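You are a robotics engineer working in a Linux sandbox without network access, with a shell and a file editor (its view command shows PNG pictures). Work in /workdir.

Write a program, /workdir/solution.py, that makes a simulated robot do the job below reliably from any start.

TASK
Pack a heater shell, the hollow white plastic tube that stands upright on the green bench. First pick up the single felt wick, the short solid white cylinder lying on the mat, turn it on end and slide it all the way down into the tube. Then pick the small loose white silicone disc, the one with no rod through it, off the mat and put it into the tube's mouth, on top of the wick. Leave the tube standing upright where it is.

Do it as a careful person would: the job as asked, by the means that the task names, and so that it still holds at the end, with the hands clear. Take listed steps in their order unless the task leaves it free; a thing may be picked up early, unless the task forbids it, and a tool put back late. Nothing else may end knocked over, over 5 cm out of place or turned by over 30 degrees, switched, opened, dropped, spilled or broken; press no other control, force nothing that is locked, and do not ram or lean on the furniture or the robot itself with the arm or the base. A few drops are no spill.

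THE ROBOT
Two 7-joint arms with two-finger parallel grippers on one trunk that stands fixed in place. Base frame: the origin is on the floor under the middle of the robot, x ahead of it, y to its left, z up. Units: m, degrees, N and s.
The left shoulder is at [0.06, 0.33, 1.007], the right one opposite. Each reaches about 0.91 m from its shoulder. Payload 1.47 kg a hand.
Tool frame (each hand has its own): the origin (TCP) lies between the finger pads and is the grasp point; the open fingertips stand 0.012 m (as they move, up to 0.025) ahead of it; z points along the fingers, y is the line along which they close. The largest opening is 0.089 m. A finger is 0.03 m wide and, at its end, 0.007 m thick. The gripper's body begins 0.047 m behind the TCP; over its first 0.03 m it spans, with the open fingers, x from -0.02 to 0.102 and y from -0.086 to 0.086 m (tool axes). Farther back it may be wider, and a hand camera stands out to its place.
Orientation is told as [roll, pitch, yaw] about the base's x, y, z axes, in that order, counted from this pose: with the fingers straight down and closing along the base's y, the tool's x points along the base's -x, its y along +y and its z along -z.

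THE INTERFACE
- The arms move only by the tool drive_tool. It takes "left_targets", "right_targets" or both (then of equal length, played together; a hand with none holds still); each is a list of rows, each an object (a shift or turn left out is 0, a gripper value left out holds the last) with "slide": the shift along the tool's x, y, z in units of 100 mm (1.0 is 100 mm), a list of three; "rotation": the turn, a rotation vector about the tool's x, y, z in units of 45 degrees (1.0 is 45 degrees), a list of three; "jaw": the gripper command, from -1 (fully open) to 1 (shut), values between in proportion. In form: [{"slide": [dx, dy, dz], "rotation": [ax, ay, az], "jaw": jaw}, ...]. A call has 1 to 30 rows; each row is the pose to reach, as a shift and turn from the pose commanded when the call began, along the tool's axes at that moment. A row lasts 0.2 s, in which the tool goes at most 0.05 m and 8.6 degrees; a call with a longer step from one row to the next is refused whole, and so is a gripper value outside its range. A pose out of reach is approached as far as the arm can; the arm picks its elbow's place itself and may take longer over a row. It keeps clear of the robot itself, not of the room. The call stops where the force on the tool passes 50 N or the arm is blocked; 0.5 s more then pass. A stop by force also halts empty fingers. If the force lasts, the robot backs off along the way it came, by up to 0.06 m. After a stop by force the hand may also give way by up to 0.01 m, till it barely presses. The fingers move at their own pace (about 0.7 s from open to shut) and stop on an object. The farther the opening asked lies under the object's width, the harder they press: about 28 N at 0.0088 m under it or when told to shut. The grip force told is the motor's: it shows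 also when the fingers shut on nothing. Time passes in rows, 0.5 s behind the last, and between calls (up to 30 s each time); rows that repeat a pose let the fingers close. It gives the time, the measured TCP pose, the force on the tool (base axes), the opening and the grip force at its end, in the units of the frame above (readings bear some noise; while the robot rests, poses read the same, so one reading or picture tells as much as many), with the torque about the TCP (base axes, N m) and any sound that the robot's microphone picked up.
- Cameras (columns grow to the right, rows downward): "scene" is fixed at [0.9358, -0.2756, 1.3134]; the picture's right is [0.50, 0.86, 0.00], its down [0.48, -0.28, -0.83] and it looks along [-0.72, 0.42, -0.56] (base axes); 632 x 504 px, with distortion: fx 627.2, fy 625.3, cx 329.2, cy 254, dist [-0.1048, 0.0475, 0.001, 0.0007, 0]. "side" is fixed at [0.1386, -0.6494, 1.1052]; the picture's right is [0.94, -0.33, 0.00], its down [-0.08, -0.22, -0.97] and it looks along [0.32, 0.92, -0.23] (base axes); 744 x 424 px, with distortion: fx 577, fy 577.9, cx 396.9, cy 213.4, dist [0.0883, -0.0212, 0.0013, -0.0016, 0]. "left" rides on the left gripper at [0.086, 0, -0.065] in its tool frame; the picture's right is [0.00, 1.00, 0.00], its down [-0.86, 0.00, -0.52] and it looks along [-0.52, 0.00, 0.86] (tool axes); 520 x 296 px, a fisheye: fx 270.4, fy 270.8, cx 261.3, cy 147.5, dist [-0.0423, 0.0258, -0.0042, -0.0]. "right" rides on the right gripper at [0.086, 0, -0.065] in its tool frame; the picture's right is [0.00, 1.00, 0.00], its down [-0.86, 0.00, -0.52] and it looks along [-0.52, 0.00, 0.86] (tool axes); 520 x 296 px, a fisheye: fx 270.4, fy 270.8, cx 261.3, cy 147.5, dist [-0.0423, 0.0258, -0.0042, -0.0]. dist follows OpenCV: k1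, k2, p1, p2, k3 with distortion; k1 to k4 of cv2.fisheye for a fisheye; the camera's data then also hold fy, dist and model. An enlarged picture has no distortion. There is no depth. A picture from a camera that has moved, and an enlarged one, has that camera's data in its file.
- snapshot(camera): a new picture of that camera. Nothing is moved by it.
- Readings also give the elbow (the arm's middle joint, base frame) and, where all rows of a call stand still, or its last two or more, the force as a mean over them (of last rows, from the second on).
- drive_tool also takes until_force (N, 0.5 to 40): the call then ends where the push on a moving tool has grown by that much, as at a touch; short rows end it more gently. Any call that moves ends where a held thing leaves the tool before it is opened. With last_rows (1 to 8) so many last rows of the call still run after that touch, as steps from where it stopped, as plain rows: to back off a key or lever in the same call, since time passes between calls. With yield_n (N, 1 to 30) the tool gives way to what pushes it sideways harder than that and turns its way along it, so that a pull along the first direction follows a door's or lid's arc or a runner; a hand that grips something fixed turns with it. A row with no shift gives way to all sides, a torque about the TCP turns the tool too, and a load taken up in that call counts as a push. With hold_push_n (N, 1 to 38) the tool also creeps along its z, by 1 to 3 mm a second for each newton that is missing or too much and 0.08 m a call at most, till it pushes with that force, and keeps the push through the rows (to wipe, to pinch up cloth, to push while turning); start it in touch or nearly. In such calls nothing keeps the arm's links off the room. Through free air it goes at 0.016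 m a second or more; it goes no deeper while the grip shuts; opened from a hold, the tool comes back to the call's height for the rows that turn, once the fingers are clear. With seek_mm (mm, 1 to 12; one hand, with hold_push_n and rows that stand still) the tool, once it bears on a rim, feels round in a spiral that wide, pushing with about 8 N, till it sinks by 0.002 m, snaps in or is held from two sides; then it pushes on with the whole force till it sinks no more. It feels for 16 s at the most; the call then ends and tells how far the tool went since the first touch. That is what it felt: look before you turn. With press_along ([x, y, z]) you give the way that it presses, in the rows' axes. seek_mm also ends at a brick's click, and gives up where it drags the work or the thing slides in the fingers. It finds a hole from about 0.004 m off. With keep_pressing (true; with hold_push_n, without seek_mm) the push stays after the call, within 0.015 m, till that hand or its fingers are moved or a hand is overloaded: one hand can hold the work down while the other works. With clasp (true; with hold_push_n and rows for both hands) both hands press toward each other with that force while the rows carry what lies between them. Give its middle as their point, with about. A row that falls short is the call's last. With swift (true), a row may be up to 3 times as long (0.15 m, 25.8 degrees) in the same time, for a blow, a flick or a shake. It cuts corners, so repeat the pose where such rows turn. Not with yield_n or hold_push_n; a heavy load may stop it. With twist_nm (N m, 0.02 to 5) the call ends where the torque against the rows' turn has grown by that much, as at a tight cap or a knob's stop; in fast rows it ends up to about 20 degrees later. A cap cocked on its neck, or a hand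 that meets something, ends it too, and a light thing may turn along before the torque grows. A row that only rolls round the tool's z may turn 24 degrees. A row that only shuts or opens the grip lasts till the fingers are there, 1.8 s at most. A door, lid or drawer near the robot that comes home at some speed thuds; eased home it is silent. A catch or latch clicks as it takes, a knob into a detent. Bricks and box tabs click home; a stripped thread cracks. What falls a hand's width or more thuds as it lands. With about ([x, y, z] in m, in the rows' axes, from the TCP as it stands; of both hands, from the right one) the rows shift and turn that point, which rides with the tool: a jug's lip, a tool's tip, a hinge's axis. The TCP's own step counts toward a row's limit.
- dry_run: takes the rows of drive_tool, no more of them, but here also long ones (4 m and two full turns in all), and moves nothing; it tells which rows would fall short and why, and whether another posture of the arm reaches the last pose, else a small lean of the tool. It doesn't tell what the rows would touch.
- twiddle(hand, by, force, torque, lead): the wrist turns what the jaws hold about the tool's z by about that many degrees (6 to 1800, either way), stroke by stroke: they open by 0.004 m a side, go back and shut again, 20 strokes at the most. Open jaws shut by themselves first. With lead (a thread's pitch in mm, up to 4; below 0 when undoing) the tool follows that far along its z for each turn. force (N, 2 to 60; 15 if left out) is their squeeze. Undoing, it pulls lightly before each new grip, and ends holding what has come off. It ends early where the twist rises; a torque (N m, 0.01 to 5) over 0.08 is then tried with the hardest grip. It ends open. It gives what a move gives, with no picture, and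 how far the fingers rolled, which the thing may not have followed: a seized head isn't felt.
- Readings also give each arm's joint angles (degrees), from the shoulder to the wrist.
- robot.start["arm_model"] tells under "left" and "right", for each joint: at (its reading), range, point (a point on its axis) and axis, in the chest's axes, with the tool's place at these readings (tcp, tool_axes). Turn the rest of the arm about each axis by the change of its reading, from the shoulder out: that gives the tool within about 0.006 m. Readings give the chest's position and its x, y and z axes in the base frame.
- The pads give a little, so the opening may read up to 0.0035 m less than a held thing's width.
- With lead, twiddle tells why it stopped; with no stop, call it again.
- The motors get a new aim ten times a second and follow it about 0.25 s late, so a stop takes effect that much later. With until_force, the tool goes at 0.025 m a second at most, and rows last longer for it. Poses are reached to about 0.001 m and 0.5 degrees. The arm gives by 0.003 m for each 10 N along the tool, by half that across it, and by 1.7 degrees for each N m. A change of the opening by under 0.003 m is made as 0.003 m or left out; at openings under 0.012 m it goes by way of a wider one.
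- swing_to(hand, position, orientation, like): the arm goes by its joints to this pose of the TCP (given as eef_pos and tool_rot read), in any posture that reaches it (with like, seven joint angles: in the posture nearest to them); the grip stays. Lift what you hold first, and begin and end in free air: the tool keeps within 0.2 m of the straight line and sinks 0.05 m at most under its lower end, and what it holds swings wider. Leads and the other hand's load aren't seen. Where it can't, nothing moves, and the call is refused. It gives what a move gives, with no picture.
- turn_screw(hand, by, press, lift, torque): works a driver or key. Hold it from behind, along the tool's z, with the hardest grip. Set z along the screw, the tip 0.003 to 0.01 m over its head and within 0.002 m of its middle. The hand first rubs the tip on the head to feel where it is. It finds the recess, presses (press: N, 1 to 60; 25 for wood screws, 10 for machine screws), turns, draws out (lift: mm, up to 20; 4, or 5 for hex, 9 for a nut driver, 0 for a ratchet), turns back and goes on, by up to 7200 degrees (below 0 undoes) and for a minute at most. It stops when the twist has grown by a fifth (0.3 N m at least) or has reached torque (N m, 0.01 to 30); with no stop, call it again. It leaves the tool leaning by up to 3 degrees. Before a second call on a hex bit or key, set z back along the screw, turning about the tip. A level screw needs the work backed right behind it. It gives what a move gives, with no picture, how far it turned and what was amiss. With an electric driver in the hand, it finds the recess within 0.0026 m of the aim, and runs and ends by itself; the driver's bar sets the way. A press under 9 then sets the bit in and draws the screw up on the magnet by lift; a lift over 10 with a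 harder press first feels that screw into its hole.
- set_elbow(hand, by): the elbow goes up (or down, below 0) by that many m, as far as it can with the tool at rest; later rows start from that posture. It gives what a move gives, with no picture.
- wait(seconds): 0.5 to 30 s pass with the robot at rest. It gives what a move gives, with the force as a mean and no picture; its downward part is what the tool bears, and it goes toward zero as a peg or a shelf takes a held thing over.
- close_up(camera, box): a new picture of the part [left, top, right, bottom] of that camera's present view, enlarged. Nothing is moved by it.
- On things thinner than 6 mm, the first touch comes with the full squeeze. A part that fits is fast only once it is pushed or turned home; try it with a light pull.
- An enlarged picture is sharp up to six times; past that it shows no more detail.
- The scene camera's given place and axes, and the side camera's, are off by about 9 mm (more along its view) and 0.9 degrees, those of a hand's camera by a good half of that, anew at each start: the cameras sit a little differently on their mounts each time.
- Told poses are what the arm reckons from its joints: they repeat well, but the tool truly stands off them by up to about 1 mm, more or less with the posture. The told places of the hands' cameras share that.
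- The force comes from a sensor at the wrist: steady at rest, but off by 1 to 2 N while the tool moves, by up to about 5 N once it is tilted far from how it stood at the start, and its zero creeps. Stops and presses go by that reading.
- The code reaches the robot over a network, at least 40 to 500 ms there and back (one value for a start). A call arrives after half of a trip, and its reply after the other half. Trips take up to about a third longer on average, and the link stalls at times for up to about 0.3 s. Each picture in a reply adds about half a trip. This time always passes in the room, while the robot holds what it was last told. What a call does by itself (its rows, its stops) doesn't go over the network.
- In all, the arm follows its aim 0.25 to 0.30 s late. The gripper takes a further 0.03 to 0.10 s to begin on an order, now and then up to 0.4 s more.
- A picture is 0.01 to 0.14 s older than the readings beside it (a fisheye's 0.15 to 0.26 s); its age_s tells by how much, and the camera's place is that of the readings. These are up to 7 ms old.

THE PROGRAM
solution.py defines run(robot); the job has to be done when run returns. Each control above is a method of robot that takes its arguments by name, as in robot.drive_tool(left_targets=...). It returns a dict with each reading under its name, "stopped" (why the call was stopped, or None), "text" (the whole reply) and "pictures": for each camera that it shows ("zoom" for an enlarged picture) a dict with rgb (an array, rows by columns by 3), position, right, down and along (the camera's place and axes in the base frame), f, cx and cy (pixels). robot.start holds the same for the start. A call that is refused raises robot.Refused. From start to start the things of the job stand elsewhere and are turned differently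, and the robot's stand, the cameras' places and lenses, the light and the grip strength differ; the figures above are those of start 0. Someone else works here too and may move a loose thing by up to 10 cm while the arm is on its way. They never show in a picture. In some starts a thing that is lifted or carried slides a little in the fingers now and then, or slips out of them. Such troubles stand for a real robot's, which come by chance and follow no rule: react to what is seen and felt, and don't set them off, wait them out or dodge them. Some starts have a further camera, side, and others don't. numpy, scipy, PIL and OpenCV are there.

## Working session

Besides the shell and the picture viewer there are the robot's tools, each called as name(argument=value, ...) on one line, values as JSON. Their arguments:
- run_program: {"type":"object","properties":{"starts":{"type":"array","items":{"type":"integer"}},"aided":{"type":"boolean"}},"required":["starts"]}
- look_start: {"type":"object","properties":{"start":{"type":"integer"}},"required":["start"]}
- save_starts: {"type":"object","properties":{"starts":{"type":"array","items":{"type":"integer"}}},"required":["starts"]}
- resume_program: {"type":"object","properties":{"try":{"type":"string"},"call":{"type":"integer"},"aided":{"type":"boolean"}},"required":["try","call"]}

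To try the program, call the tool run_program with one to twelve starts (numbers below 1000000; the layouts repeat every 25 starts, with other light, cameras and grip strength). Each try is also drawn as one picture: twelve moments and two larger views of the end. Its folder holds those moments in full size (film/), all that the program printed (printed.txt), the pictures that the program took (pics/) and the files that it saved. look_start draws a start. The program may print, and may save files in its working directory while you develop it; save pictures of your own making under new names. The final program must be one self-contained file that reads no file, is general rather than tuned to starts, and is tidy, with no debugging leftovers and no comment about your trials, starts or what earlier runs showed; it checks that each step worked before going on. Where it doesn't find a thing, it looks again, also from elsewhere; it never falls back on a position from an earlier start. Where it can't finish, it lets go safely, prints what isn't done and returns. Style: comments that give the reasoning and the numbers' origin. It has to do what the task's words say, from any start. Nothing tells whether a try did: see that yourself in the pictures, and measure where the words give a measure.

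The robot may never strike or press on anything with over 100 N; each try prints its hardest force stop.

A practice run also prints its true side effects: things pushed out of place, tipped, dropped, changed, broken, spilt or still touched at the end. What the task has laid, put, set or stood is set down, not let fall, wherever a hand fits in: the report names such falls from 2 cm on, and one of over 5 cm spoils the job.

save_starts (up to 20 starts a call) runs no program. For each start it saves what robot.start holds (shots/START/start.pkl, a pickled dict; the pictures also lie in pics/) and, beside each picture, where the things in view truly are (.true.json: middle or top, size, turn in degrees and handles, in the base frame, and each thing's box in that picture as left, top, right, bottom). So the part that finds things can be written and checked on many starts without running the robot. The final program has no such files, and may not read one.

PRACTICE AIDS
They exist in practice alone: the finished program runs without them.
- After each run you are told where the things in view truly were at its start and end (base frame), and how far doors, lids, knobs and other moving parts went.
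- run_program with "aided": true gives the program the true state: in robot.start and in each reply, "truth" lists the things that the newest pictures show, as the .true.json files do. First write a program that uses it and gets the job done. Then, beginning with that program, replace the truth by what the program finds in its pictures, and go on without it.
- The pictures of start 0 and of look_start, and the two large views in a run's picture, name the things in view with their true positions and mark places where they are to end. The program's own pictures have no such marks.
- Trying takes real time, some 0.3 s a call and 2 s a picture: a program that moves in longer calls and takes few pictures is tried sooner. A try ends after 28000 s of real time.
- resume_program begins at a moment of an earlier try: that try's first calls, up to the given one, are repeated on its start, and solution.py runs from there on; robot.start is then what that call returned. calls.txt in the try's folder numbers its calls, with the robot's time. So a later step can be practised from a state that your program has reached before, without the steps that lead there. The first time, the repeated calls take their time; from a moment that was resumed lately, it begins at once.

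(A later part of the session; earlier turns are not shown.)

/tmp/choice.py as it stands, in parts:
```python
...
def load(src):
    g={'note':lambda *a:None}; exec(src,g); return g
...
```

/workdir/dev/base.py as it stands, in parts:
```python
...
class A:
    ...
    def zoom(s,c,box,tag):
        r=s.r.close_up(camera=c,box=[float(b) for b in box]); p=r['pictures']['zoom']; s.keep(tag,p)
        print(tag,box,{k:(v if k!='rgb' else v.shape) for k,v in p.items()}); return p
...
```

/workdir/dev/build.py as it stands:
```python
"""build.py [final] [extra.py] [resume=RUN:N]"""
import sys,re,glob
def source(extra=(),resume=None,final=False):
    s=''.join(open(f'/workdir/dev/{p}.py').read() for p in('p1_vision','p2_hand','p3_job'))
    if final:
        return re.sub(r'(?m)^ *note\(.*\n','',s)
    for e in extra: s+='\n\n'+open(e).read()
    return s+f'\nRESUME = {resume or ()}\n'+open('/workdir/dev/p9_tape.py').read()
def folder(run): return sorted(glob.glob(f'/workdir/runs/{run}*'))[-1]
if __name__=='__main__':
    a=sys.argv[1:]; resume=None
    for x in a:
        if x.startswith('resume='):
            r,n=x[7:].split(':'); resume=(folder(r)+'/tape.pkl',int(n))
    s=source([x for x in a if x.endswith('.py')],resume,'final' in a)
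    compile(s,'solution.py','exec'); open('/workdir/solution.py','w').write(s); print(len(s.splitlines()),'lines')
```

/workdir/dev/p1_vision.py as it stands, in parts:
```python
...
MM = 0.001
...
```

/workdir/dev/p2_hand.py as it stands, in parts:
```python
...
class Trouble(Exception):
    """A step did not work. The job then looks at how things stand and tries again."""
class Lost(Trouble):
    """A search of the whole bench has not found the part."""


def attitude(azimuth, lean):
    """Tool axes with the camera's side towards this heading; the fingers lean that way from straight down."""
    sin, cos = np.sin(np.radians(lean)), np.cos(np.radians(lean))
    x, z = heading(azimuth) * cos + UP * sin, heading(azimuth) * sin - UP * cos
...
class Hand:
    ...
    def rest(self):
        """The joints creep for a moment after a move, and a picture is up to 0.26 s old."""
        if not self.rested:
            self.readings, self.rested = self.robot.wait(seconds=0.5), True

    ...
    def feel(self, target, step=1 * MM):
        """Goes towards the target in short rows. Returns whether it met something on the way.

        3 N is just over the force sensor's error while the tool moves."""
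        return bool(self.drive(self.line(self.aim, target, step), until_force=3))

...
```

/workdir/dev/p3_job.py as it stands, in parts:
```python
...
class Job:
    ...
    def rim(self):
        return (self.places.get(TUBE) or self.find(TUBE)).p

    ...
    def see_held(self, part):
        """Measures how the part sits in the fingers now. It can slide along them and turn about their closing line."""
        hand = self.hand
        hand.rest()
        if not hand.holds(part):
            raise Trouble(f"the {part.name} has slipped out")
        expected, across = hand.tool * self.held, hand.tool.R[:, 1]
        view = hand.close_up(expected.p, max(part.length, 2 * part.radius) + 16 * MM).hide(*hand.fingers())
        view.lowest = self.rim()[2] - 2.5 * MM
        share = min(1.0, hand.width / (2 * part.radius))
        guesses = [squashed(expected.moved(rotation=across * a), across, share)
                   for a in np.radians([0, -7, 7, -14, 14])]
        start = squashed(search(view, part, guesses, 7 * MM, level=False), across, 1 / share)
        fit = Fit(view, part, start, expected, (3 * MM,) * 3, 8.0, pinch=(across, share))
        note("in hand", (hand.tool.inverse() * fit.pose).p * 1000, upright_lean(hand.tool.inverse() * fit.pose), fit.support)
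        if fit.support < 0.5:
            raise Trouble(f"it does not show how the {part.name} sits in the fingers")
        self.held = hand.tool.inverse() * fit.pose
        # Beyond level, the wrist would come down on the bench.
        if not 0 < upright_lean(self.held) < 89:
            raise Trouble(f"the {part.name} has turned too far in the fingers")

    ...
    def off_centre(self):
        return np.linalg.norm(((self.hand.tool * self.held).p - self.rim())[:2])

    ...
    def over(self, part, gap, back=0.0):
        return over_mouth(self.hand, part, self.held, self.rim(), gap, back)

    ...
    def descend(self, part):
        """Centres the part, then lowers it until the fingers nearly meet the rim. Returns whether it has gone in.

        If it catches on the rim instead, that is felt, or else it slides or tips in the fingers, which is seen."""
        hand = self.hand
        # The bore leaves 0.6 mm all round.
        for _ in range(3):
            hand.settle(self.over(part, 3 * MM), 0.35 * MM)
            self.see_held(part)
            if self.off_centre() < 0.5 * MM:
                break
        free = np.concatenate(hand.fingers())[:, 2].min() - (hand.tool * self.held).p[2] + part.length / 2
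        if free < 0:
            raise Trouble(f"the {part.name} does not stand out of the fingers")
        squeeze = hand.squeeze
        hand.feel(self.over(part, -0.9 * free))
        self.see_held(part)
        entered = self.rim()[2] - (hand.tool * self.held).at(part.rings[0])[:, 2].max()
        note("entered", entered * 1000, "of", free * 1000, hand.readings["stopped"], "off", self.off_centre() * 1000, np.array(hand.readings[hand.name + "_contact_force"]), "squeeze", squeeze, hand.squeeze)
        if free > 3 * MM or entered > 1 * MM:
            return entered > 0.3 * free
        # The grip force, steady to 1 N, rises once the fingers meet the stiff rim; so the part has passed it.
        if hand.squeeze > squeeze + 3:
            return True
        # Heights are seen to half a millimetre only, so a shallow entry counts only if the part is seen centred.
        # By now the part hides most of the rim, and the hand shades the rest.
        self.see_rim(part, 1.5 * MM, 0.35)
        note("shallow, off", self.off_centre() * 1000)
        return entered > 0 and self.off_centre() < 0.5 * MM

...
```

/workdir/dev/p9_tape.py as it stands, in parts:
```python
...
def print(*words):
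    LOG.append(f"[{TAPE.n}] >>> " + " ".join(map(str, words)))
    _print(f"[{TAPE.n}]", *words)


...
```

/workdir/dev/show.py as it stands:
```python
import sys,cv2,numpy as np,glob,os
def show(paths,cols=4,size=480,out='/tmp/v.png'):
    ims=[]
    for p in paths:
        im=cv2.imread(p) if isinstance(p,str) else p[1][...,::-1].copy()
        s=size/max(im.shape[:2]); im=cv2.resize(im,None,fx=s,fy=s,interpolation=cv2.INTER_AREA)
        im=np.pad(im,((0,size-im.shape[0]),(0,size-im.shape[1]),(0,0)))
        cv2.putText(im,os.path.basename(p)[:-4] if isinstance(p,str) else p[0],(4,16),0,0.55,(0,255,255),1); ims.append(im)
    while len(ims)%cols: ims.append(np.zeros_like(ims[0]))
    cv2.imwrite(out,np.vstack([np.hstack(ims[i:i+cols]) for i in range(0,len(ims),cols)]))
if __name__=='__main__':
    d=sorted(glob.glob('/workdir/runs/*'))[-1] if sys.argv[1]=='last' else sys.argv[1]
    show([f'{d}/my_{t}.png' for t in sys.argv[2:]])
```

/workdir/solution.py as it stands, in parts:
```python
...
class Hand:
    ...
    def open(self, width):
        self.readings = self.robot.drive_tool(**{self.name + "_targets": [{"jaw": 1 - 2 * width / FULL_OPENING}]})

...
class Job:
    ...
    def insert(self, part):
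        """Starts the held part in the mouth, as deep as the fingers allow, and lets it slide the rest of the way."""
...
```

```bash
cd /workdir && cmp solution.py dev/final_v3.py && tail -26 runs/054_start729/calls.txt | tr '\n' ';'; python3 - <<'E'
import sys,glob,cv2; sys.path.insert(0,'/workdir/dev')
from show import show
fs=sorted(glob.glob('runs/054_start729/pics/*.png'))[-8:]
show(fs,4,330)
for f in fs: print(f.split('/')[-1], open(f[:-4]+'.json').read()[:42])
E
```

```text
99 149.1 s drive_tool;100 151.7 s drive_tool;101 152.9 s wait;102 153.2 s close_up;103 153.6 s close_up;104 155.1 s drive_tool;105 156.1 s drive_tool;106 157.4 s wait;107 157.6 s close_up;108 158.1 s close_up;109 159.6 s drive_tool;110 160.8 s wait;111 163.4 s drive_tool;112 164.7 s wait;113 165.0 s close_up;114 167.6 s drive_tool;115 168.9 s wait;116 169.1 s close_up;117 170.9 s drive_tool;118 171.9 s drive_tool;119 173.3 s drive_tool;120 176.6 s drive_tool;121 177.8 s wait;122 178.1 s close_up;123 178.6 s close_up;124 183.5 s drive_tool;126_zoom.png {"position": [0.6231, 0.1282, 0.9378], "ri
127_zoom.png {"position": [0.6231, 0.1282, 0.9378], "ri
131_zoom.png {"position": [0.6626, 0.1571, 0.9354], "ri
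132_zoom.png {"position": [0.6626, 0.1571, 0.9355], "ri
138_zoom.png {"position": [0.6693, 0.1502, 0.9287], "ri
141_zoom.png {"position": [0.6706, 0.1487, 0.9219], "ri
148_zoom.png {"position": [0.6104, 0.1941, 0.9504], "ri
149_zoom.png {"position": [0.6104, 0.1941, 0.9504], "ri
```

View /tmp/v.png

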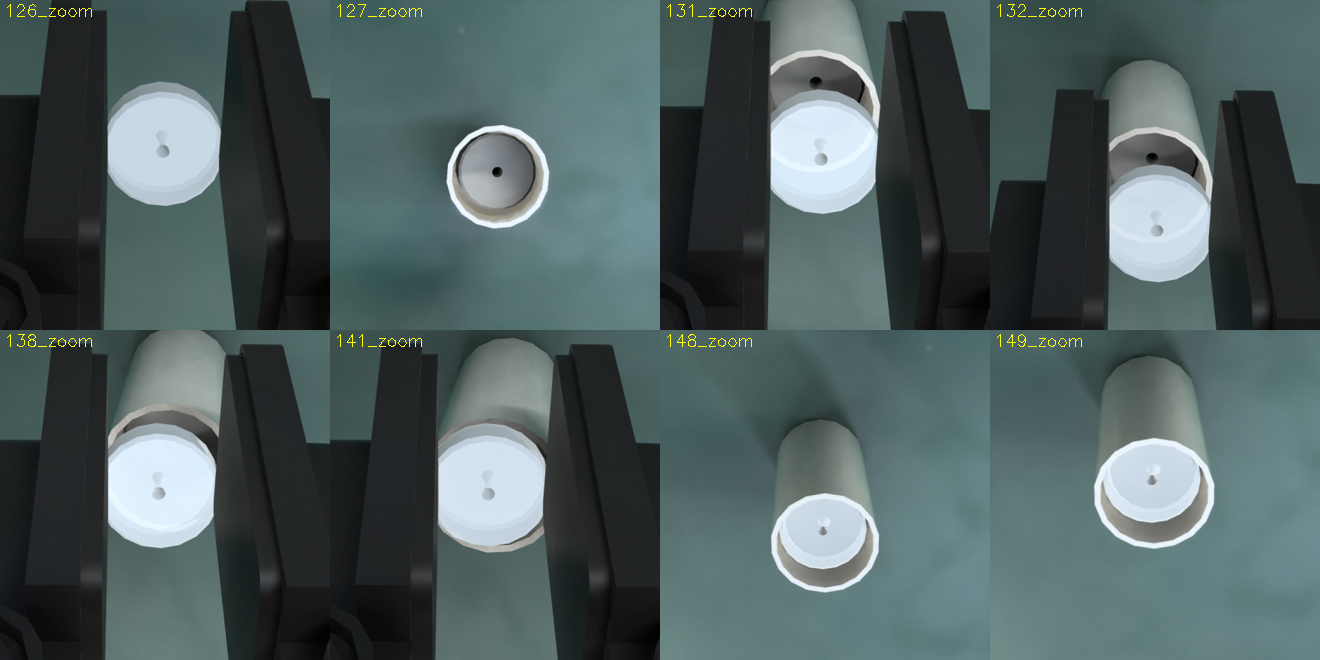

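```bash
cd /workdir && python3 - <<'E'
def edit(p,pairs):
    s=open(p).read()
    for a,b in pairs:
        assert s.count(a)==1,(s.count(a),a)
        s=s.replace(a,b)
    open(p,'w').write(s)
edit('dev/p2_hand.py',[('''    """A search of the whole bench has not found the part."""
''','''    """A search of the whole bench has not found the part."""


class Unclear(Trouble):
    """The part is held, but the picture does not show how."""
''')])
edit('dev/p3_job.py',[
('raise Trouble(f"it does not show how the {part.name} sits in the fingers")','raise Unclear(f"it does not show how the {part.name} sits in the fingers")'),
('''        hand.feel(self.over(part, -0.9 * free))
        self.see_held(part)
''','''        hand.feel(self.over(part, -0.9 * free))
        hand.rest()
        # The grip force, steady to 1 N, rises once the fingers meet the stiff rim; so the part has passed it.
        if free <= 3 * MM and hand.squeeze > squeeze + 3:
            return True
        try:
            self.see_held(part)
        except Unclear:
            # White on white is hard to make out. Part and tube are looked at again from higher up.
            return False
'''),
('''        # The grip force, steady to 1 N, rises once the fingers meet the stiff rim; so the part has passed it.
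        if hand.squeeze > squeeze + 3:
            return True
        # Heights''','''        # Heights'''),
])
E
cat > dev/x10.py <<'E'
# test only: the look after the first descent of each part fails
_see, _once = Job.see_held, set()
def see_held(self, part):
    if part not in _once and (self.hand.tool * self.held).p[2] - part.length / 2 < self.rim()[2] + 0.7 * MM and self.off_centre() < 5 * MM:
        _once.add(part); print("injected", part.name); raise Unclear("test")
    _see(self, part)
Job.see_held = see_held
E
python3 dev/build.py dev/x10.py; grep -n "def descend" -A 36 dev/p3_job.py | grep -v note\( | tail -24
```

```text
1253 lines
398-        free = np.concatenate(hand.fingers())[:, 2].min() - (hand.tool * self.held).p[2] + part.length / 2
399-        if free < 0:
400-            raise Trouble(f"the {part.name} does not stand out of the fingers")
401-        squeeze = hand.squeeze
402-        hand.feel(self.over(part, -0.9 * free))
403-        hand.rest()
404-        # The grip force, steady to 1 N, rises once the fingers meet the stiff rim; so the part has passed it.
405-        if free <= 3 * MM and hand.squeeze > squeeze + 3:
406-            return True
407-        try:
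408-            self.see_held(part)
409-        except Unclear:
410-            # White on white is hard to make out. Part and tube are looked at again from higher up.
411-            return False
412-        entered = self.rim()[2] - (hand.tool * self.held).at(part.rings[0])[:, 2].max()
414-        if free > 3 * MM or entered > 1 * MM:
415-            return entered > 0.3 * free
416-        # Heights are seen to half a millimetre only, so a shallow entry counts only if the part is seen centred.
417-        # By now the part hides most of the rim, and the hand shades the rest.
418-        self.see_rim(part, 1.5 * MM, 0.35)
420-        return entered > 0 and self.off_centre() < 0.5 * MM
421-
422-    def insert(self, part):
423-        """Starts the held part in the mouth, as deep as the fingers allow, and lets it slide the rest of the way."""
```

run_program(starts=[729,701])

```text
start 729: the program ran to its end; ended at 263 s after 187 calls; force stops 0; side effects: none; picture: runs/055_start729/film.png
truly, at the start (base frame, m): fibre wick middle [0.509, 0.085, 0.758], turned 45.0 degrees; first shell bore top [0.615, 0.12, 0.752], turned -45.0 degrees; plastic shell middle [0.615, 0.12, 0.775], turned -45.0 degrees; sleeve tub lid middle [0.707, 0.283, 0.798], turned -44.0 degrees; sleeve tub middle [0.707, 0.283, 0.775], turned -44.0 degrees
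truly, at the end (base frame, m): fibre wick middle [0.615, 0.12, 0.77], turned 176.0 degrees; first shell bore top [0.615, 0.12, 0.752], turned -45.0 degrees; silicone disc middle [0.615, 0.12, 0.791], turned -11.0 degrees
truly, parts that move: middle third small parts cabinet drawer slides from 0 (shut) to 125 (open) mm: 0 at the start, 0 to 0 on the way, 0 at the end; middle right small parts cabinet drawer slides from 0 (shut) to 125 (open) mm: 0 at the start, 0 to 0 on the way, 0 at the end; bottom third small parts cabinet drawer slides from 0 (shut) to 125 (open) mm: 0 at the start, 0 to 0 on the way, 0 at the end; top third small parts cabinet drawer slides from 0 (shut) to 125 (open) mm: 0 at the start, 0 to 0 on the way, 0 at the end; middle second small parts cabinet drawer slides from 0 (shut) to 125 (open) mm: 0 at the start, 0 to 0 on the way, 0 at the end; bottom right small parts cabinet drawer slides from 0 (shut) to 125 (open) mm: 0 at the start, 0 to 0 on the way, 0 at the end
[63] injected wick
[108] While packing the disc: the right arm stopped: stopped in row 8 (right hand): the held thing left the tool; the commanded pose is now the measured one
[167] injected disc
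[186] Done: the wick is at the bottom of the tube and the disc lies on it.

start 701: the program ran to its end; ended at 184 s after 141 calls; force stops 0; side effects: none; picture: runs/055_start701/film.png
truly, at the start (base frame, m): fibre wick middle [0.509, 0.014, 0.758], turned 45.0 degrees; first shell bore top [0.615, 0.05, 0.752], turned -45.0 degrees; plastic shell middle [0.615, 0.05, 0.775], turned -45.0 degrees; sleeve tub lid middle [0.707, 0.212, 0.798], turned -44.0 degrees; sleeve tub middle [0.707, 0.212, 0.775], turned -44.0 degrees
truly, at the end (base frame, m): fibre wick middle [0.616, 0.05, 0.77], turned 173.0 degrees; first shell bore top [0.615, 0.05, 0.752], turned -45.0 degrees; silicone disc middle [0.616, 0.05, 0.791], turned -8.0 degrees; top left small parts cabinet drawer middle [0.77, 0.482, 0.984], slid to 0.0 (shut 0.0, open 0.125)
truly, parts that move: top left small parts cabinet drawer slides from 0 (shut) to 125 (open) mm: 0 at the start, 0 to 0 on the way, 0 at the end; middle third small parts cabinet drawer slides from 0 (shut) to 125 (open) mm: 0 at the start, 0 to 0 on the way, 0 at the end; bottom third small parts cabinet drawer slides from 0 (shut) to 125 (open) mm: 0 at the start, 0 to 0 on the way, 0 at the end; middle right small parts cabinet drawer slides from 0 (shut) to 125 (open) mm: 0 at the start, 0 to 0 on the way, 0 at the end; middle second small parts cabinet drawer slides from 0 (shut) to 125 (open) mm: 0 at the start, 0 to 0 on the way, 0 at the end; top third small parts cabinet drawer slides from 0 (shut) to 125 (open) mm: 0 at the start, 0 to 0 on the way, 0 at the end; bottom second small parts cabinet drawer slides from 0 (shut) to 125 (open) mm: 0 at the start, 0 to 0 on the way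, 0 at the end; bottom right small parts cabinet drawer slides from 0 (shut) to 125 (open) mm: 0 at the start, 0 to 0 on the way, 0 at the end
[66] injected wick
[140] Done: the wick is at the bottom of the tube and the disc lies on it.
```

```bash
cd /workdir && python3 dev/build.py final && cp solution.py dev/final_v4.py && awk 'length>120' solution.py | wc -l; grep -cE "note\(|pickle|/workdir|/tmp|injected" solution.py; diff dev/final_v3.py solution.py | grep -c '^[<>]'
```

```text
1138 lines
0
0
19
```

run_program(starts=[1022,1042,1056,1078,1100,1134,1161,1189,1215,1230,1252,1283])

```text
start 1022: the program ran to its end; ended at 176 s after 132 calls; force stops 0; side effects: none; picture: runs/056_start1022/film.png
truly, at the start (base frame, m): fibre wick middle [0.474, -0.021, 0.758], turned 45.0 degrees; first shell bore top [0.58, 0.014, 0.752], turned -45.0 degrees; sleeve tub lid middle [0.672, 0.176, 0.798], turned -44.0 degrees; plastic shell middle [0.58, 0.014, 0.775], turned -45.0 degrees; sleeve tub middle [0.672, 0.176, 0.775], turned -44.0 degrees; plastic shell middle [0.704, 0.415, 0.869], turned 45.0 degrees; top left small parts cabinet drawer middle [0.735, 0.446, 0.984], slid to 0.0 (shut 0.0, open 0.125); top second small parts cabinet drawer middle [0.804, 0.378, 0.984], slid to 0.0 (shut 0.0, open 0.125); plastic shell middle [0.725, 0.437, 0.869], turned 49.0 degrees; middle left small parts cabinet drawer middle [0.735, 0.446, 0.887], slid to 0.0 (shut 0.0, open 0.125)
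truly, at the end (base frame, m): fibre wick middle [0.58, 0.015, 0.77], turned 173.0 degrees; first shell bore top [0.58, 0.014, 0.752], turned -45.0 degrees; silicone disc middle [0.58, 0.015, 0.791], turned 18.0 degrees; top left small parts cabinet drawer middle [0.735, 0.446, 0.984], slid to 0.0 (shut 0.0, open 0.125); plastic shell middle [0.704, 0.415, 0.869], turned 45.0 degrees; middle left small parts cabinet drawer middle [0.735, 0.446, 0.887], slid to 0.0 (shut 0.0, open 0.125)
truly, parts that move: top left small parts cabinet drawer slides from 0 (shut) to 125 (open) mm: 0 at the start, 0 to 0 on the way, 0 at the end; top second small parts cabinet drawer slides from 0 (shut) to 125 (open) mm: 0 at the start, 0 to 0 on the way, 0 at the end; middle left small parts cabinet drawer slides from 0 (shut) to 125 (open) mm: 0 at the start, 0 to 0 on the way, 0 at the end; middle third small parts cabinet drawer slides from 0 (shut) to 125 (open) mm: 0 at the start, 0 to 0 on the way, 0 at the end; middle second small parts cabinet drawer slides from 0 (shut) to 125 (open) mm: 0 at the start, 0 to 0 on the way, 0 at the end; bottom third small parts cabinet drawer slides from 0 (shut) to 125 (open) mm: 0 at the start, 0 to 0 on the way, 0 at the end; middle right small parts cabinet drawer slides from 0 (shut) to 125 (open) mm: 0 at the start, 0 to 0 on the way, 0 at the end; bottom right small parts cabinet drawer slides from 0 (shut) to 125 (open) mm: 0 at the start, 0 to 0 on the way, 0 at the end
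Done: the wick is at the bottom of the tube and the disc lies on it.

start 1042: the program ran to its end; ended at 210 s after 154 calls; force stops 0; side effects: none; picture: runs/056_start1042/film.png
truly, at the start (base frame, m): fibre wick middle [0.509, 0.085, 0.758], turned 45.0 degrees; first shell bore top [0.615, 0.12, 0.752], turned -45.0 degrees; top left small parts cabinet drawer middle [0.771, 0.552, 0.984], slid to 0.0 (shut 0.0, open 0.125); plastic shell middle [0.74, 0.521, 0.869], turned 45.0 degrees; sleeve tub lid middle [0.707, 0.282, 0.798], turned -44.0 degrees; top second small parts cabinet drawer middle [0.839, 0.483, 0.984], slid to 0.0 (shut 0.0, open 0.125); plastic shell middle [0.761, 0.542, 0.869], turned 49.0 degrees; middle left small parts cabinet drawer middle [0.771, 0.552, 0.887], slid to 0.0 (shut 0.0, open 0.125); sleeve tub middle [0.707, 0.282, 0.775], turned -44.0 degrees; plastic shell middle [0.615, 0.12, 0.775], turned -45.0 degrees; plastic shell middle [0.782, 0.564, 0.869], turned 53.0 degrees; middle second small parts cabinet drawer middle [0.839, 0.483, 0.887], slid to 0.0 (shut 0.0, open 0.125); top third small parts cabinet drawer middle [0.908, 0.415, 0.984], slid to 0.0 (shut 0.0, open 0.125)
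truly, at the end (base frame, m): fibre wick middle [0.615, 0.121, 0.77], turned 176.0 degrees; first shell bore top [0.615, 0.12, 0.752], turned -45.0 degrees; silicone disc middle [0.615, 0.12, 0.791], turned -97.0 degrees
truly, parts that move: top left small parts cabinet drawer slides from 0 (shut) to 125 (open) mm: 0 at the start, 0 to 0 on the way, 0 at the end; top second small parts cabinet drawer slides from 0 (shut) to 125 (open) mm: 0 at the start, 0 to 0 on the way, 0 at the end; middle left small parts cabinet drawer slides from 0 (shut) to 125 (open) mm: 0 at the start, 0 to 0 on the way, 0 at the end; middle second small parts cabinet drawer slides from 0 (shut) to 125 (open) mm: 0 at the start, 0 to 0 on the way, 0 at the end; top third small parts cabinet drawer slides from 0 (shut) to 125 (open) mm: 0 at the start, 0 to 0 on the way, 0 at the end; middle third small parts cabinet drawer slides from 0 (shut) to 125 (open) mm: 0 at the start, 0 to 0 on the way, 0 at the end; bottom third small parts cabinet drawer slides from 0 (shut) to 125 (open) mm: 0 at the start, 0 to 0 on the way, 0 at the end; middle right small parts cabinet drawer slides from 0 (shut) to 125 (open) mm: 0 at the start, 0 to 0 on the way, 0 at the end
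Done: the wick is at the bottom of the tube and the disc lies on it.

start 1056: the program ran to its end; ended at 204 s after 152 calls; force stops 0; side effects: none; picture: runs/056_start1056/film.png
truly, at the start (base frame, m): fibre wick middle [0.474, 0.049, 0.758], turned 45.0 degrees; first shell bore top [0.58, 0.085, 0.752], turned -45.0 degrees; plastic shell middle [0.58, 0.085, 0.775], turned -45.0 degrees; sleeve tub lid middle [0.672, 0.247, 0.798], turned -44.0 degrees; sleeve tub middle [0.672, 0.247, 0.775], turned -44.0 degrees; plastic shell middle [0.704, 0.486, 0.869], turned 45.0 degrees; top left small parts cabinet drawer middle [0.735, 0.517, 0.984], slid to 0.0 (shut 0.0, open 0.125)
truly, at the end (base frame, m): fibre wick middle [0.579, 0.085, 0.77], turned -176.0 degrees; first shell bore top [0.58, 0.085, 0.752], turned -45.0 degrees; silicone disc middle [0.58, 0.085, 0.791], turned -25.0 degrees; top left small parts cabinet drawer middle [0.735, 0.517, 0.984], slid to 0.0 (shut 0.0, open 0.125)
truly, parts that move: top left small parts cabinet drawer slides from 0 (shut) to 125 (open) mm: 0 at the start, 0 to 0 on the way, 0 at the end; middle third small parts cabinet drawer slides from 0 (shut) to 125 (open) mm: 0 at the start, 0 to 0 on the way, 0 at the end; middle right small parts cabinet drawer slides from 0 (shut) to 125 (open) mm: 0 at the start, 0 to 0 on the way, 0 at the end; bottom third small parts cabinet drawer slides from 0 (shut) to 125 (open) mm: 0 at the start, 0 to 0 on the way, 0 at the end; middle second small parts cabinet drawer slides from 0 (shut) to 125 (open) mm: 0 at the start, 0 to 0 on the way, 0 at the end; top third small parts cabinet drawer slides from 0 (shut) to 125 (open)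 mm: 0 at the start, 0 to 0 on the way, 0 at the end; bottom second small parts cabinet drawer slides from 0 (shut) to 125 (open) mm: 0 at the start, 0 to 0 on the way, 0 at the end; bottom right small parts cabinet drawer slides from 0 (shut) to 125 (open) mm: 0 at the start, 0 to 0 on the way, 0 at the end
Done: the wick is at the bottom of the tube and the disc lies on it.

start 1078: the program ran to its end; ended at 202 s after 134 calls; force stops 0; side effects: none; picture: runs/056_start1078/film.png
truly, at the start (base frame, m): fibre wick middle [0.544, 0.05, 0.758], turned 45.0 degrees; first shell bore top [0.651, 0.085, 0.752], turned -45.0 degrees; plastic shell middle [0.651, 0.085, 0.775], turned -45.0 degrees
truly, at the end (base frame, m): fibre wick middle [0.651, 0.085, 0.77], turned 178.0 degrees; first shell bore top [0.651, 0.085, 0.752], turned -45.0 degrees; silicone disc middle [0.651, 0.085, 0.791], turned 110.0 degrees
truly, parts that move: middle third small parts cabinet drawer slides from 0 (shut) to 125 (open) mm: 0 at the start, 0 to 0 on the way, 0 at the end; bottom third small parts cabinet drawer slides from 0 (shut) to 125 (open) mm: 0 at the start, 0 to 0 on the way, 0 at the end; middle second small parts cabinet drawer slides from 0 (shut) to 125 (open) mm: 0 at the start, 0 to 0 on the way, 0 at the end; middle right small parts cabinet drawer slides from 0 (shut) to 125 (open) mm: 0 at the start, 0 to 0 on the way, 0 at the end; bottom second small parts cabinet drawer slides from 0 (shut) to 125 (open) mm: 0 at the start, 0 to 0 on the way, 0 at the end; bottom right small parts cabinet drawer slides from 0 (shut) to 125 (open) mm: 0 at the start, 0 to 0 on the way, 0 at the end
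Done: the wick is at the bottom of the tube and the disc lies on it.

start 1100: the program ran to its end; ended at 183 s after 150 calls; force stops 0; side effects: none; picture: runs/056_start1100/film.png
truly, at the start (base frame, m): fibre wick middle [0.474, 0.049, 0.758], turned 45.0 degrees; first shell bore top [0.58, 0.085, 0.752], turned -45.0 degrees; plastic shell middle [0.58, 0.085, 0.775], turned -45.0 degrees
truly, at the end (base frame, m): fibre wick middle [0.58, 0.085, 0.77], turned -172.0 degrees; first shell bore top [0.58, 0.084, 0.752], turned -45.0 degrees; silicone disc middle [0.58, 0.084, 0.791], turned -66.0 degrees; top left small parts cabinet drawer middle [0.735, 0.517, 0.984], slid to 0.0 (shut 0.0, open 0.125); plastic shell middle [0.704, 0.486, 0.869], turned 45.0 degrees
truly, parts that move: top left small parts cabinet drawer slides from 0 (shut) to 125 (open) mm: 0 at the start, 0 to 0 on the way, 0 at the end; middle third small parts cabinet drawer slides from 0 (shut) to 125 (open) mm: 0 at the start, 0 to 0 on the way, 0 at the end; middle right small parts cabinet drawer slides from 0 (shut) to 125 (open) mm: 0 at the start, 0 to 0 on the way, 0 at the end; bottom third small parts cabinet drawer slides from 0 (shut) to 125 (open) mm: 0 at the start, 0 to 0 on the way, 0 at the end; top third small parts cabinet drawer slides from 0 (shut) to 125 (open) mm: 0 at the start, 0 to 0 on the way, 0 at the end; middle second small parts cabinet drawer slides from 0 (shut) to 125 (open) mm: 0 at the start, 0 to 0 on the way, 0 at the end; bottom right small parts cabinet drawer slides from 0 (shut) to 125 (open) mm: 0 at the start, 0 to 0 on the way, 0 at the end; bottom second small parts cabinet drawer slides from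 0 (shut) to 125 (open) mm: 0 at the start, 0 to 0 on the way, 0 at the end
Done: the wick is at the bottom of the tube and the disc lies on it.

start 1134: the program ran to its end; ended at 198 s after 129 calls; force stops 0; side effects: none; picture: runs/056_start1134/film.png
truly, at the start (base frame, m): fibre wick middle [0.509, -0.056, 0.758], turned 45.0 degrees; first shell bore top [0.615, -0.021, 0.752], turned -45.0 degrees; plastic shell middle [0.615, -0.021, 0.775], turned -45.0 degrees; sleeve tub lid middle [0.707, 0.141, 0.798], turned -44.0 degrees; sleeve tub middle [0.707, 0.141, 0.775], turned -44.0 degrees; plastic shell middle [0.739, 0.38, 0.869], turned 45.0 degrees
truly, at the end (base frame, m): fibre wick middle [0.615, -0.021, 0.77], turned 165.0 degrees; first shell bore top [0.615, -0.021, 0.752], turned -45.0 degrees; silicone disc middle [0.615, -0.021, 0.791], turned -46.0 degrees; top left small parts cabinet drawer middle [0.77, 0.411, 0.984], slid to 0.0 (shut 0.0, open 0.125)
truly, parts that move: top left small parts cabinet drawer slides from 0 (shut) to 125 (open) mm: 0 at the start, 0 to 0 on the way, 0 at the end; middle third small parts cabinet drawer slides from 0 (shut) to 125 (open) mm: 0 at the start, 0 to 0 on the way, 0 at the end; bottom third small parts cabinet drawer slides from 0 (shut) to 125 (open) mm: 0 at the start, 0 to 0 on the way, 0 at the end; middle right small parts cabinet drawer slides from 0 (shut) to 125 (open) mm: 0 at the start, 0 to 0 on the way, 0 at the end; middle second small parts cabinet drawer slides from 0 (shut) to 125 (open) mm: 0 at the start, 0 to 0 on the way, 0 at the end; top third small parts cabinet drawer slides from 0 (shut) to 125 (open) mm: 0 at the start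, 0 to 0 on the way, 0 at the end; bottom second small parts cabinet drawer slides from 0 (shut) to 125 (open) mm: 0 at the start, 0 to 0 on the way, 0 at the end; bottom right small parts cabinet drawer slides from 0 (shut) to 125 (open) mm: 0 at the start, 0 to 0 on the way, 0 at the end
Done: the wick is at the bottom of the tube and the disc lies on it.

start 1161: the program ran to its end; ended at 178 s after 131 calls; force stops 0; side effects: none; picture: runs/056_start1161/film.png
truly, at the start (base frame, m): fibre wick middle [0.509, 0.014, 0.758], turned 45.0 degrees; first shell bore top [0.615, 0.049, 0.752], turned -45.0 degrees; plastic shell middle [0.615, 0.049, 0.775], turned -45.0 degrees
truly, at the end (base frame, m): fibre wick middle [0.616, 0.049, 0.77], turned 167.0 degrees; first shell bore top [0.615, 0.05, 0.752], turned -45.0 degrees; silicone disc middle [0.616, 0.049, 0.791], turned 109.0 degrees; top left small parts cabinet drawer middle [0.771, 0.481, 0.984], slid to 0.0 (shut 0.0, open 0.125)
truly, parts that move: top left small parts cabinet drawer slides from 0 (shut) to 125 (open) mm: 0 at the start, 0 to 0 on the way, 0 at the end; middle third small parts cabinet drawer slides from 0 (shut) to 125 (open) mm: 0 at the start, 0 to 0 on the way, 0 at the end; middle second small parts cabinet drawer slides from 0 (shut) to 125 (open) mm: 0 at the start, 0 to 0 on the way, 0 at the end; bottom third small parts cabinet drawer slides from 0 (shut) to 125 (open) mm: 0 at the start, 0 to 0 on the way, 0 at the end; middle right small parts cabinet drawer slides from 0 (shut) to 125 (open) mm: 0 at the start, 0 to 0 on the way, 0 at the end; bottom second small parts cabinet drawer slides from 0 (shut) to 125 (open)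 mm: 0 at the start, 0 to 0 on the way, 0 at the end; bottom right small parts cabinet drawer slides from 0 (shut) to 125 (open) mm: 0 at the start, 0 to 0 on the way, 0 at the end
Done: the wick is at the bottom of the tube and the disc lies on it.

start 1189: the program ran to its end; ended at 197 s after 135 calls; force stops 0; side effects: none; picture: runs/056_start1189/film.png
truly, at the start (base frame, m): fibre wick middle [0.544, -0.021, 0.758], turned 45.0 degrees; first shell bore top [0.651, 0.014, 0.752], turned -45.0 degrees; plastic shell middle [0.651, 0.014, 0.775], turned -45.0 degrees; sleeve tub lid middle [0.743, 0.177, 0.798], turned -44.0 degrees; sleeve tub middle [0.743, 0.177, 0.775], turned -44.0 degrees
truly, at the end (base frame, m): fibre wick middle [0.65, 0.015, 0.77], turned 163.0 degrees; first shell bore top [0.651, 0.014, 0.752], turned -45.0 degrees; silicone disc middle [0.651, 0.015, 0.791], turned 10.0 degrees
truly, parts that move: middle third small parts cabinet drawer slides from 0 (shut) to 125 (open) mm: 0 at the start, 0 to 0 on the way, 0 at the end; bottom third small parts cabinet drawer slides from 0 (shut) to 125 (open) mm: 0 at the start, 0 to 0 on the way, 0 at the end; middle second small parts cabinet drawer slides from 0 (shut) to 125 (open) mm: 0 at the start, 0 to 0 on the way, 0 at the end; middle right small parts cabinet drawer slides from 0 (shut) to 125 (open) mm: 0 at the start, 0 to 0 on the way, 0 at the end; bottom second small parts cabinet drawer slides from 0 (shut) to 125 (open) mm: 0 at the start, 0 to 0 on the way, 0 at the end; bottom right small parts cabinet drawer slides from 0 (shut) to 125 (open) mm: 0 at the start, 0 to 0 on the way, 0 at the end
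Done: the wick is at the bottom of the tube and the disc lies on it.

start 1215: the program ran to its end; ended at 273 s after 171 calls; force stops 0; side effects: none; picture: runs/056_start1215/film.png
truly, at the start (base frame, m): fibre wick middle [0.544, -0.021, 0.758], turned 45.0 degrees; first shell bore top [0.651, 0.014, 0.752], turned -45.0 degrees; plastic shell middle [0.651, 0.014, 0.775], turned -45.0 degrees; sleeve tub lid middle [0.743, 0.177, 0.798], turned -44.0 degrees; sleeve tub middle [0.743, 0.177, 0.775], turned -44.0 degrees
truly, at the end (base frame, m): fibre wick middle [0.651, 0.014, 0.77], turned 164.0 degrees; first shell bore top [0.651, 0.014, 0.752], turned -45.0 degrees; silicone disc middle [0.651, 0.014, 0.791], turned 74.0 degrees
truly, parts that move: middle third small parts cabinet drawer slides from 0 (shut) to 125 (open) mm: 0 at the start, 0 to 0 on the way, 0 at the end; middle right small parts cabinet drawer slides from 0 (shut) to 125 (open) mm: 0 at the start, 0 to 0 on the way, 0 at the end; bottom third small parts cabinet drawer slides from 0 (shut) to 125 (open) mm: 0 at the start, 0 to 0 on the way, 0 at the end; top third small parts cabinet drawer slides from 0 (shut) to 125 (open) mm: 0 at the start, 0 to 0 on the way, 0 at the end; middle second small parts cabinet drawer slides from 0 (shut) to 125 (open) mm: 0 at the start, 0 to 0 on the way, 0 at the end; bottom right small parts cabinet drawer slides from 0 (shut) to 125 (open) mm: 0 at the start, 0 to 0 on the way, 0 at the end; bottom second small parts cabinet drawer slides from 0 (shut) to 125 (open) mm: 0 at the start, 0 to 0 on the way, 0 at the end
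Done: the wick is at the bottom of the tube and the disc lies on it.

start 1230: the program ran to its end; ended at 192 s after 133 calls; force stops 0; side effects: none; picture: runs/056_start1230/film.png
truly, at the start (base frame, m): fibre wick middle [0.438, 0.014, 0.758], turned 45.0 degrees; first shell bore top [0.544, 0.049, 0.752], turned -45.0 degrees; plastic shell middle [0.544, 0.049, 0.775], turned -45.0 degrees; sleeve tub lid middle [0.637, 0.212, 0.798], turned -44.0 degrees; sleeve tub middle [0.637, 0.212, 0.775], turned -44.0 degrees; plastic shell middle [0.669, 0.45, 0.869], turned 45.0 degrees; top left small parts cabinet drawer middle [0.7, 0.481, 0.984], slid to 0.0 (shut 0.0, open 0.125); top second small parts cabinet drawer middle [0.768, 0.413, 0.984], slid to 0.0 (shut 0.0, open 0.125); plastic shell middle [0.69, 0.472, 0.869], turned 49.0 degrees; middle left small parts cabinet drawer middle [0.7, 0.481, 0.887], slid to 0.0 (shut 0.0, open 0.125); middle second small parts cabinet drawer middle [0.768, 0.413, 0.887], slid to 0.0 (shut 0.0, open 0.125); plastic shell middle [0.711, 0.493, 0.869], turned 53.0 degrees
truly, at the end (base frame, m): fibre wick middle [0.545, 0.05, 0.77], turned 178.0 degrees; first shell bore top [0.544, 0.049, 0.752], turned -45.0 degrees; silicone disc middle [0.544, 0.049, 0.791], turned -142.0 degrees; top left small parts cabinet drawer middle [0.7, 0.481, 0.984], slid to 0.0 (shut 0.0, open 0.125); plastic shell middle [0.69, 0.472, 0.869], turned 49.0 degrees; middle left small parts cabinet drawer middle [0.7, 0.481, 0.887], slid to 0.0 (shut 0.0, open 0.125); top second small parts cabinet drawer middle [0.768, 0.413, 0.984], slid to 0.0 (shut 0.0, open 0.125); plastic shell middle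 [0.711, 0.493, 0.869], turned 53.0 degrees
truly, parts that move: top left small parts cabinet drawer slides from 0 (shut) to 125 (open) mm: 0 at the start, 0 to 0 on the way, 0 at the end; top second small parts cabinet drawer slides from 0 (shut) to 125 (open) mm: 0 at the start, 0 to 0 on the way, 0 at the end; middle left small parts cabinet drawer slides from 0 (shut) to 125 (open) mm: 0 at the start, 0 to 0 on the way, 0 at the end; middle second small parts cabinet drawer slides from 0 (shut) to 125 (open) mm: 0 at the start, 0 to 0 on the way, 0 at the end; middle third small parts cabinet drawer slides from 0 (shut) to 125 (open) mm: 0 at the start, 0 to 0 on the way, 0 at the end; middle right small parts cabinet drawer slides from 0 (shut) to 125 (open) mm: 0 at the start, 0 to 0 on the way, 0 at the end; bottom third small parts cabinet drawer slides from 0 (shut) to 125 (open) mm: 0 at the start, 0 to 0 on the way, 0 at the end; top third small parts cabinet drawer slides from 0 (shut) to 125 (open) mm: 0 at the start, 0 to 0 on the way, 0 at the end
Done: the wick is at the bottom of the tube and the disc lies on it.

start 1252: the program ran to its end; ended at 190 s after 135 calls; force stops 0; side effects: none; picture: runs/056_start1252/film.png
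truly, at the start (base frame, m): fibre wick middle [0.509, -0.057, 0.758], turned 45.0 degrees; first shell bore top [0.615, -0.021, 0.752], turned -45.0 degrees; sleeve tub lid middle [0.707, 0.141, 0.798], turned -44.0 degrees; plastic shell middle [0.615, -0.021, 0.775], turned -45.0 degrees; sleeve tub middle [0.707, 0.141, 0.775], turned -44.0 degrees; plastic shell middle [0.74, 0.38, 0.869], turned 45.0 degrees; top left small parts cabinet drawer middle [0.771, 0.411, 0.984], slid to 0.0 (shut 0.0, open 0.125); plastic shell middle [0.761, 0.401, 0.869], turned 49.0 degrees
truly, at the end (base frame, m): fibre wick middle [0.616, -0.021, 0.77], turned 168.0 degrees; first shell bore top [0.615, -0.021, 0.752], turned -45.0 degrees; silicone disc middle [0.615, -0.021, 0.791], turned 10.0 degrees; top left small parts cabinet drawer middle [0.771, 0.411, 0.984], slid to 0.0 (shut 0.0, open 0.125)
truly, parts that move: top left small parts cabinet drawer slides from 0 (shut) to 125 (open) mm: 0 at the start, 0 to 0 on the way, 0 at the end; top second small parts cabinet drawer slides from 0 (shut) to 125 (open) mm: 0 at the start, 0 to 0 on the way, 0 at the end; middle third small parts cabinet drawer slides from 0 (shut) to 125 (open) mm: 0 at the start, 0 to 0 on the way, 0 at the end; bottom third small parts cabinet drawer slides from 0 (shut) to 125 (open) mm: 0 at the start, 0 to 0 on the way, 0 at the end; middle right small parts cabinet drawer slides from 0 (shut) to 125 (open) mm: 0 at the start, 0 to 0 on the way, 0 at the end; middle second small parts cabinet drawer slides from 0 (shut) to 125 (open) mm: 0 at the start, 0 to 0 on the way, 0 at the end; top third small parts cabinet drawer slides from 0 (shut) to 125 (open) mm: 0 at the start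, 0 to 0 on the way, 0 at the end; bottom second small parts cabinet drawer slides from 0 (shut) to 125 (open) mm: 0 at the start, 0 to 0 on the way, 0 at the end
Done: the wick is at the bottom of the tube and the disc lies on it.

start 1283: the program ran to its end; ended at 166 s after 129 calls; force stops 0; side effects: none; picture: runs/056_start1283/film.png
truly, at the start (base frame, m): fibre wick middle [0.509, 0.014, 0.758], turned 45.0 degrees; first shell bore top [0.615, 0.049, 0.752], turned -45.0 degrees; sleeve tub lid middle [0.707, 0.212, 0.798], turned -44.0 degrees; plastic shell middle [0.615, 0.049, 0.775], turned -45.0 degrees; sleeve tub middle [0.707, 0.212, 0.775], turned -44.0 degrees; plastic shell middle [0.74, 0.45, 0.869], turned 45.0 degrees
truly, at the end (base frame, m): fibre wick middle [0.615, 0.05, 0.77], turned 170.0 degrees; first shell bore top [0.615, 0.05, 0.752], turned -45.0 degrees; silicone disc middle [0.615, 0.049, 0.791], turned -71.0 degrees; top left small parts cabinet drawer middle [0.771, 0.481, 0.984], slid to 0.0 (shut 0.0, open 0.125)
truly, parts that move: top left small parts cabinet drawer slides from 0 (shut) to 125 (open) mm: 0 at the start, 0 to 0 on the way, 0 at the end; middle third small parts cabinet drawer slides from 0 (shut) to 125 (open) mm: 0 at the start, 0 to 0 on the way, 0 at the end; middle right small parts cabinet drawer slides from 0 (shut) to 125 (open) mm: 0 at the start, 0 to 0 on the way, 0 at the end; bottom third small parts cabinet drawer slides from 0 (shut) to 125 (open) mm: 0 at the start, 0 to 0 on the way, 0 at the end; top third small parts cabinet drawer slides from 0 (shut) to 125 (open) mm: 0 at the start, 0 to 0 on the way, 0 at the end; middle second small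 parts cabinet drawer slides from 0 (shut) to 125 (open) mm: 0 at the start, 0 to 0 on the way, 0 at the end; bottom right small parts cabinet drawer slides from 0 (shut) to 125 (open) mm: 0 at the start, 0 to 0 on the way, 0 at the end; top second small parts cabinet drawer slides from 0 (shut) to 125 (open) mm: 0 at the start, 0 to 0 on the way, 0 at the end
Done: the wick is at the bottom of the tube and the disc lies on it.
```

```bash
cd /workdir && cmp solution.py dev/final_v4.py && cmp solution.py runs/056_start1215/solution.py && python3 - <<'E'
import sys,glob,cv2,json,numpy as np; sys.path.insert(0,'/workdir/dev')
from show import show
ims=[]
for d in sorted(glob.glob('runs/056_*')):
    fs=sorted(glob.glob(d+'/pics/*zoom.png')); ims.append((d.split('start')[1],cv2.imread(fs[-1])[...,::-1].copy()))
    z=[round(json.load(open(f[:-4]+'.json'))['position'][2]*1000) for f in fs]
    print(d.split('start')[1],len(z),z[-18:])
show(ims,6,220)
E
```

```text
1022 31 [945, 944, 936, 914, 950, 950, 1070, 1071, 905, 872, 936, 936, 933, 933, 925, 919, 950, 950]
1042 37 [1080, 964, 940, 933, 939, 965, 1086, 906, 874, 937, 937, 932, 932, 924, 921, 921, 951, 951]
1056 37 [1078, 1078, 910, 879, 943, 943, 938, 938, 929, 926, 926, 938, 938, 930, 925, 925, 951, 951]
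1078 31 [944, 935, 914, 950, 950, 1070, 1069, 904, 873, 937, 937, 932, 932, 923, 919, 919, 950, 950]
1100 38 [1086, 1085, 904, 872, 938, 938, 932, 932, 924, 920, 920, 933, 933, 924, 920, 920, 951, 951]
1134 30 [951, 946, 946, 937, 915, 952, 952, 1072, 1071, 903, 872, 937, 937, 932, 932, 923, 950, 950]
1161 32 [943, 935, 912, 950, 950, 1085, 1084, 905, 872, 938, 938, 932, 932, 923, 918, 919, 950, 950]
1189 32 [945, 936, 913, 950, 950, 1081, 1080, 905, 873, 938, 938, 933, 933, 923, 920, 920, 950, 950]
1215 46 [919, 919, 931, 931, 923, 920, 920, 930, 930, 922, 921, 921, 932, 932, 925, 919, 951, 951]
1230 33 [944, 936, 914, 950, 950, 1076, 1076, 904, 872, 937, 937, 931, 931, 923, 918, 918, 950, 950]
1252 32 [946, 938, 914, 951, 951, 1079, 1081, 906, 872, 937, 937, 932, 932, 923, 919, 919, 950, 950]
1283 32 [944, 936, 914, 950, 950, 1077, 1076, 904, 872, 937, 937, 931, 931, 923, 918, 918, 950, 950]
```

View /tmp/v.png

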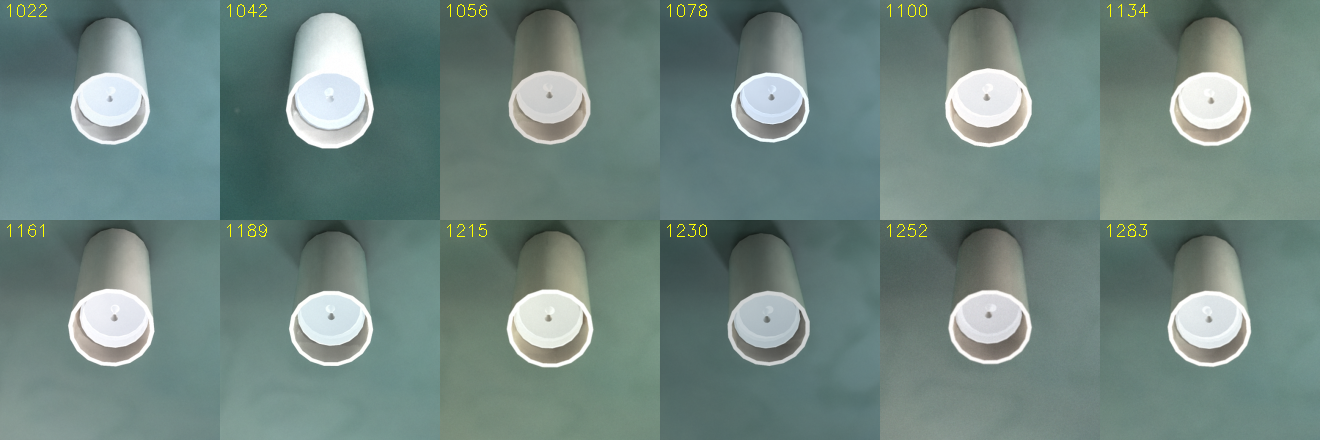

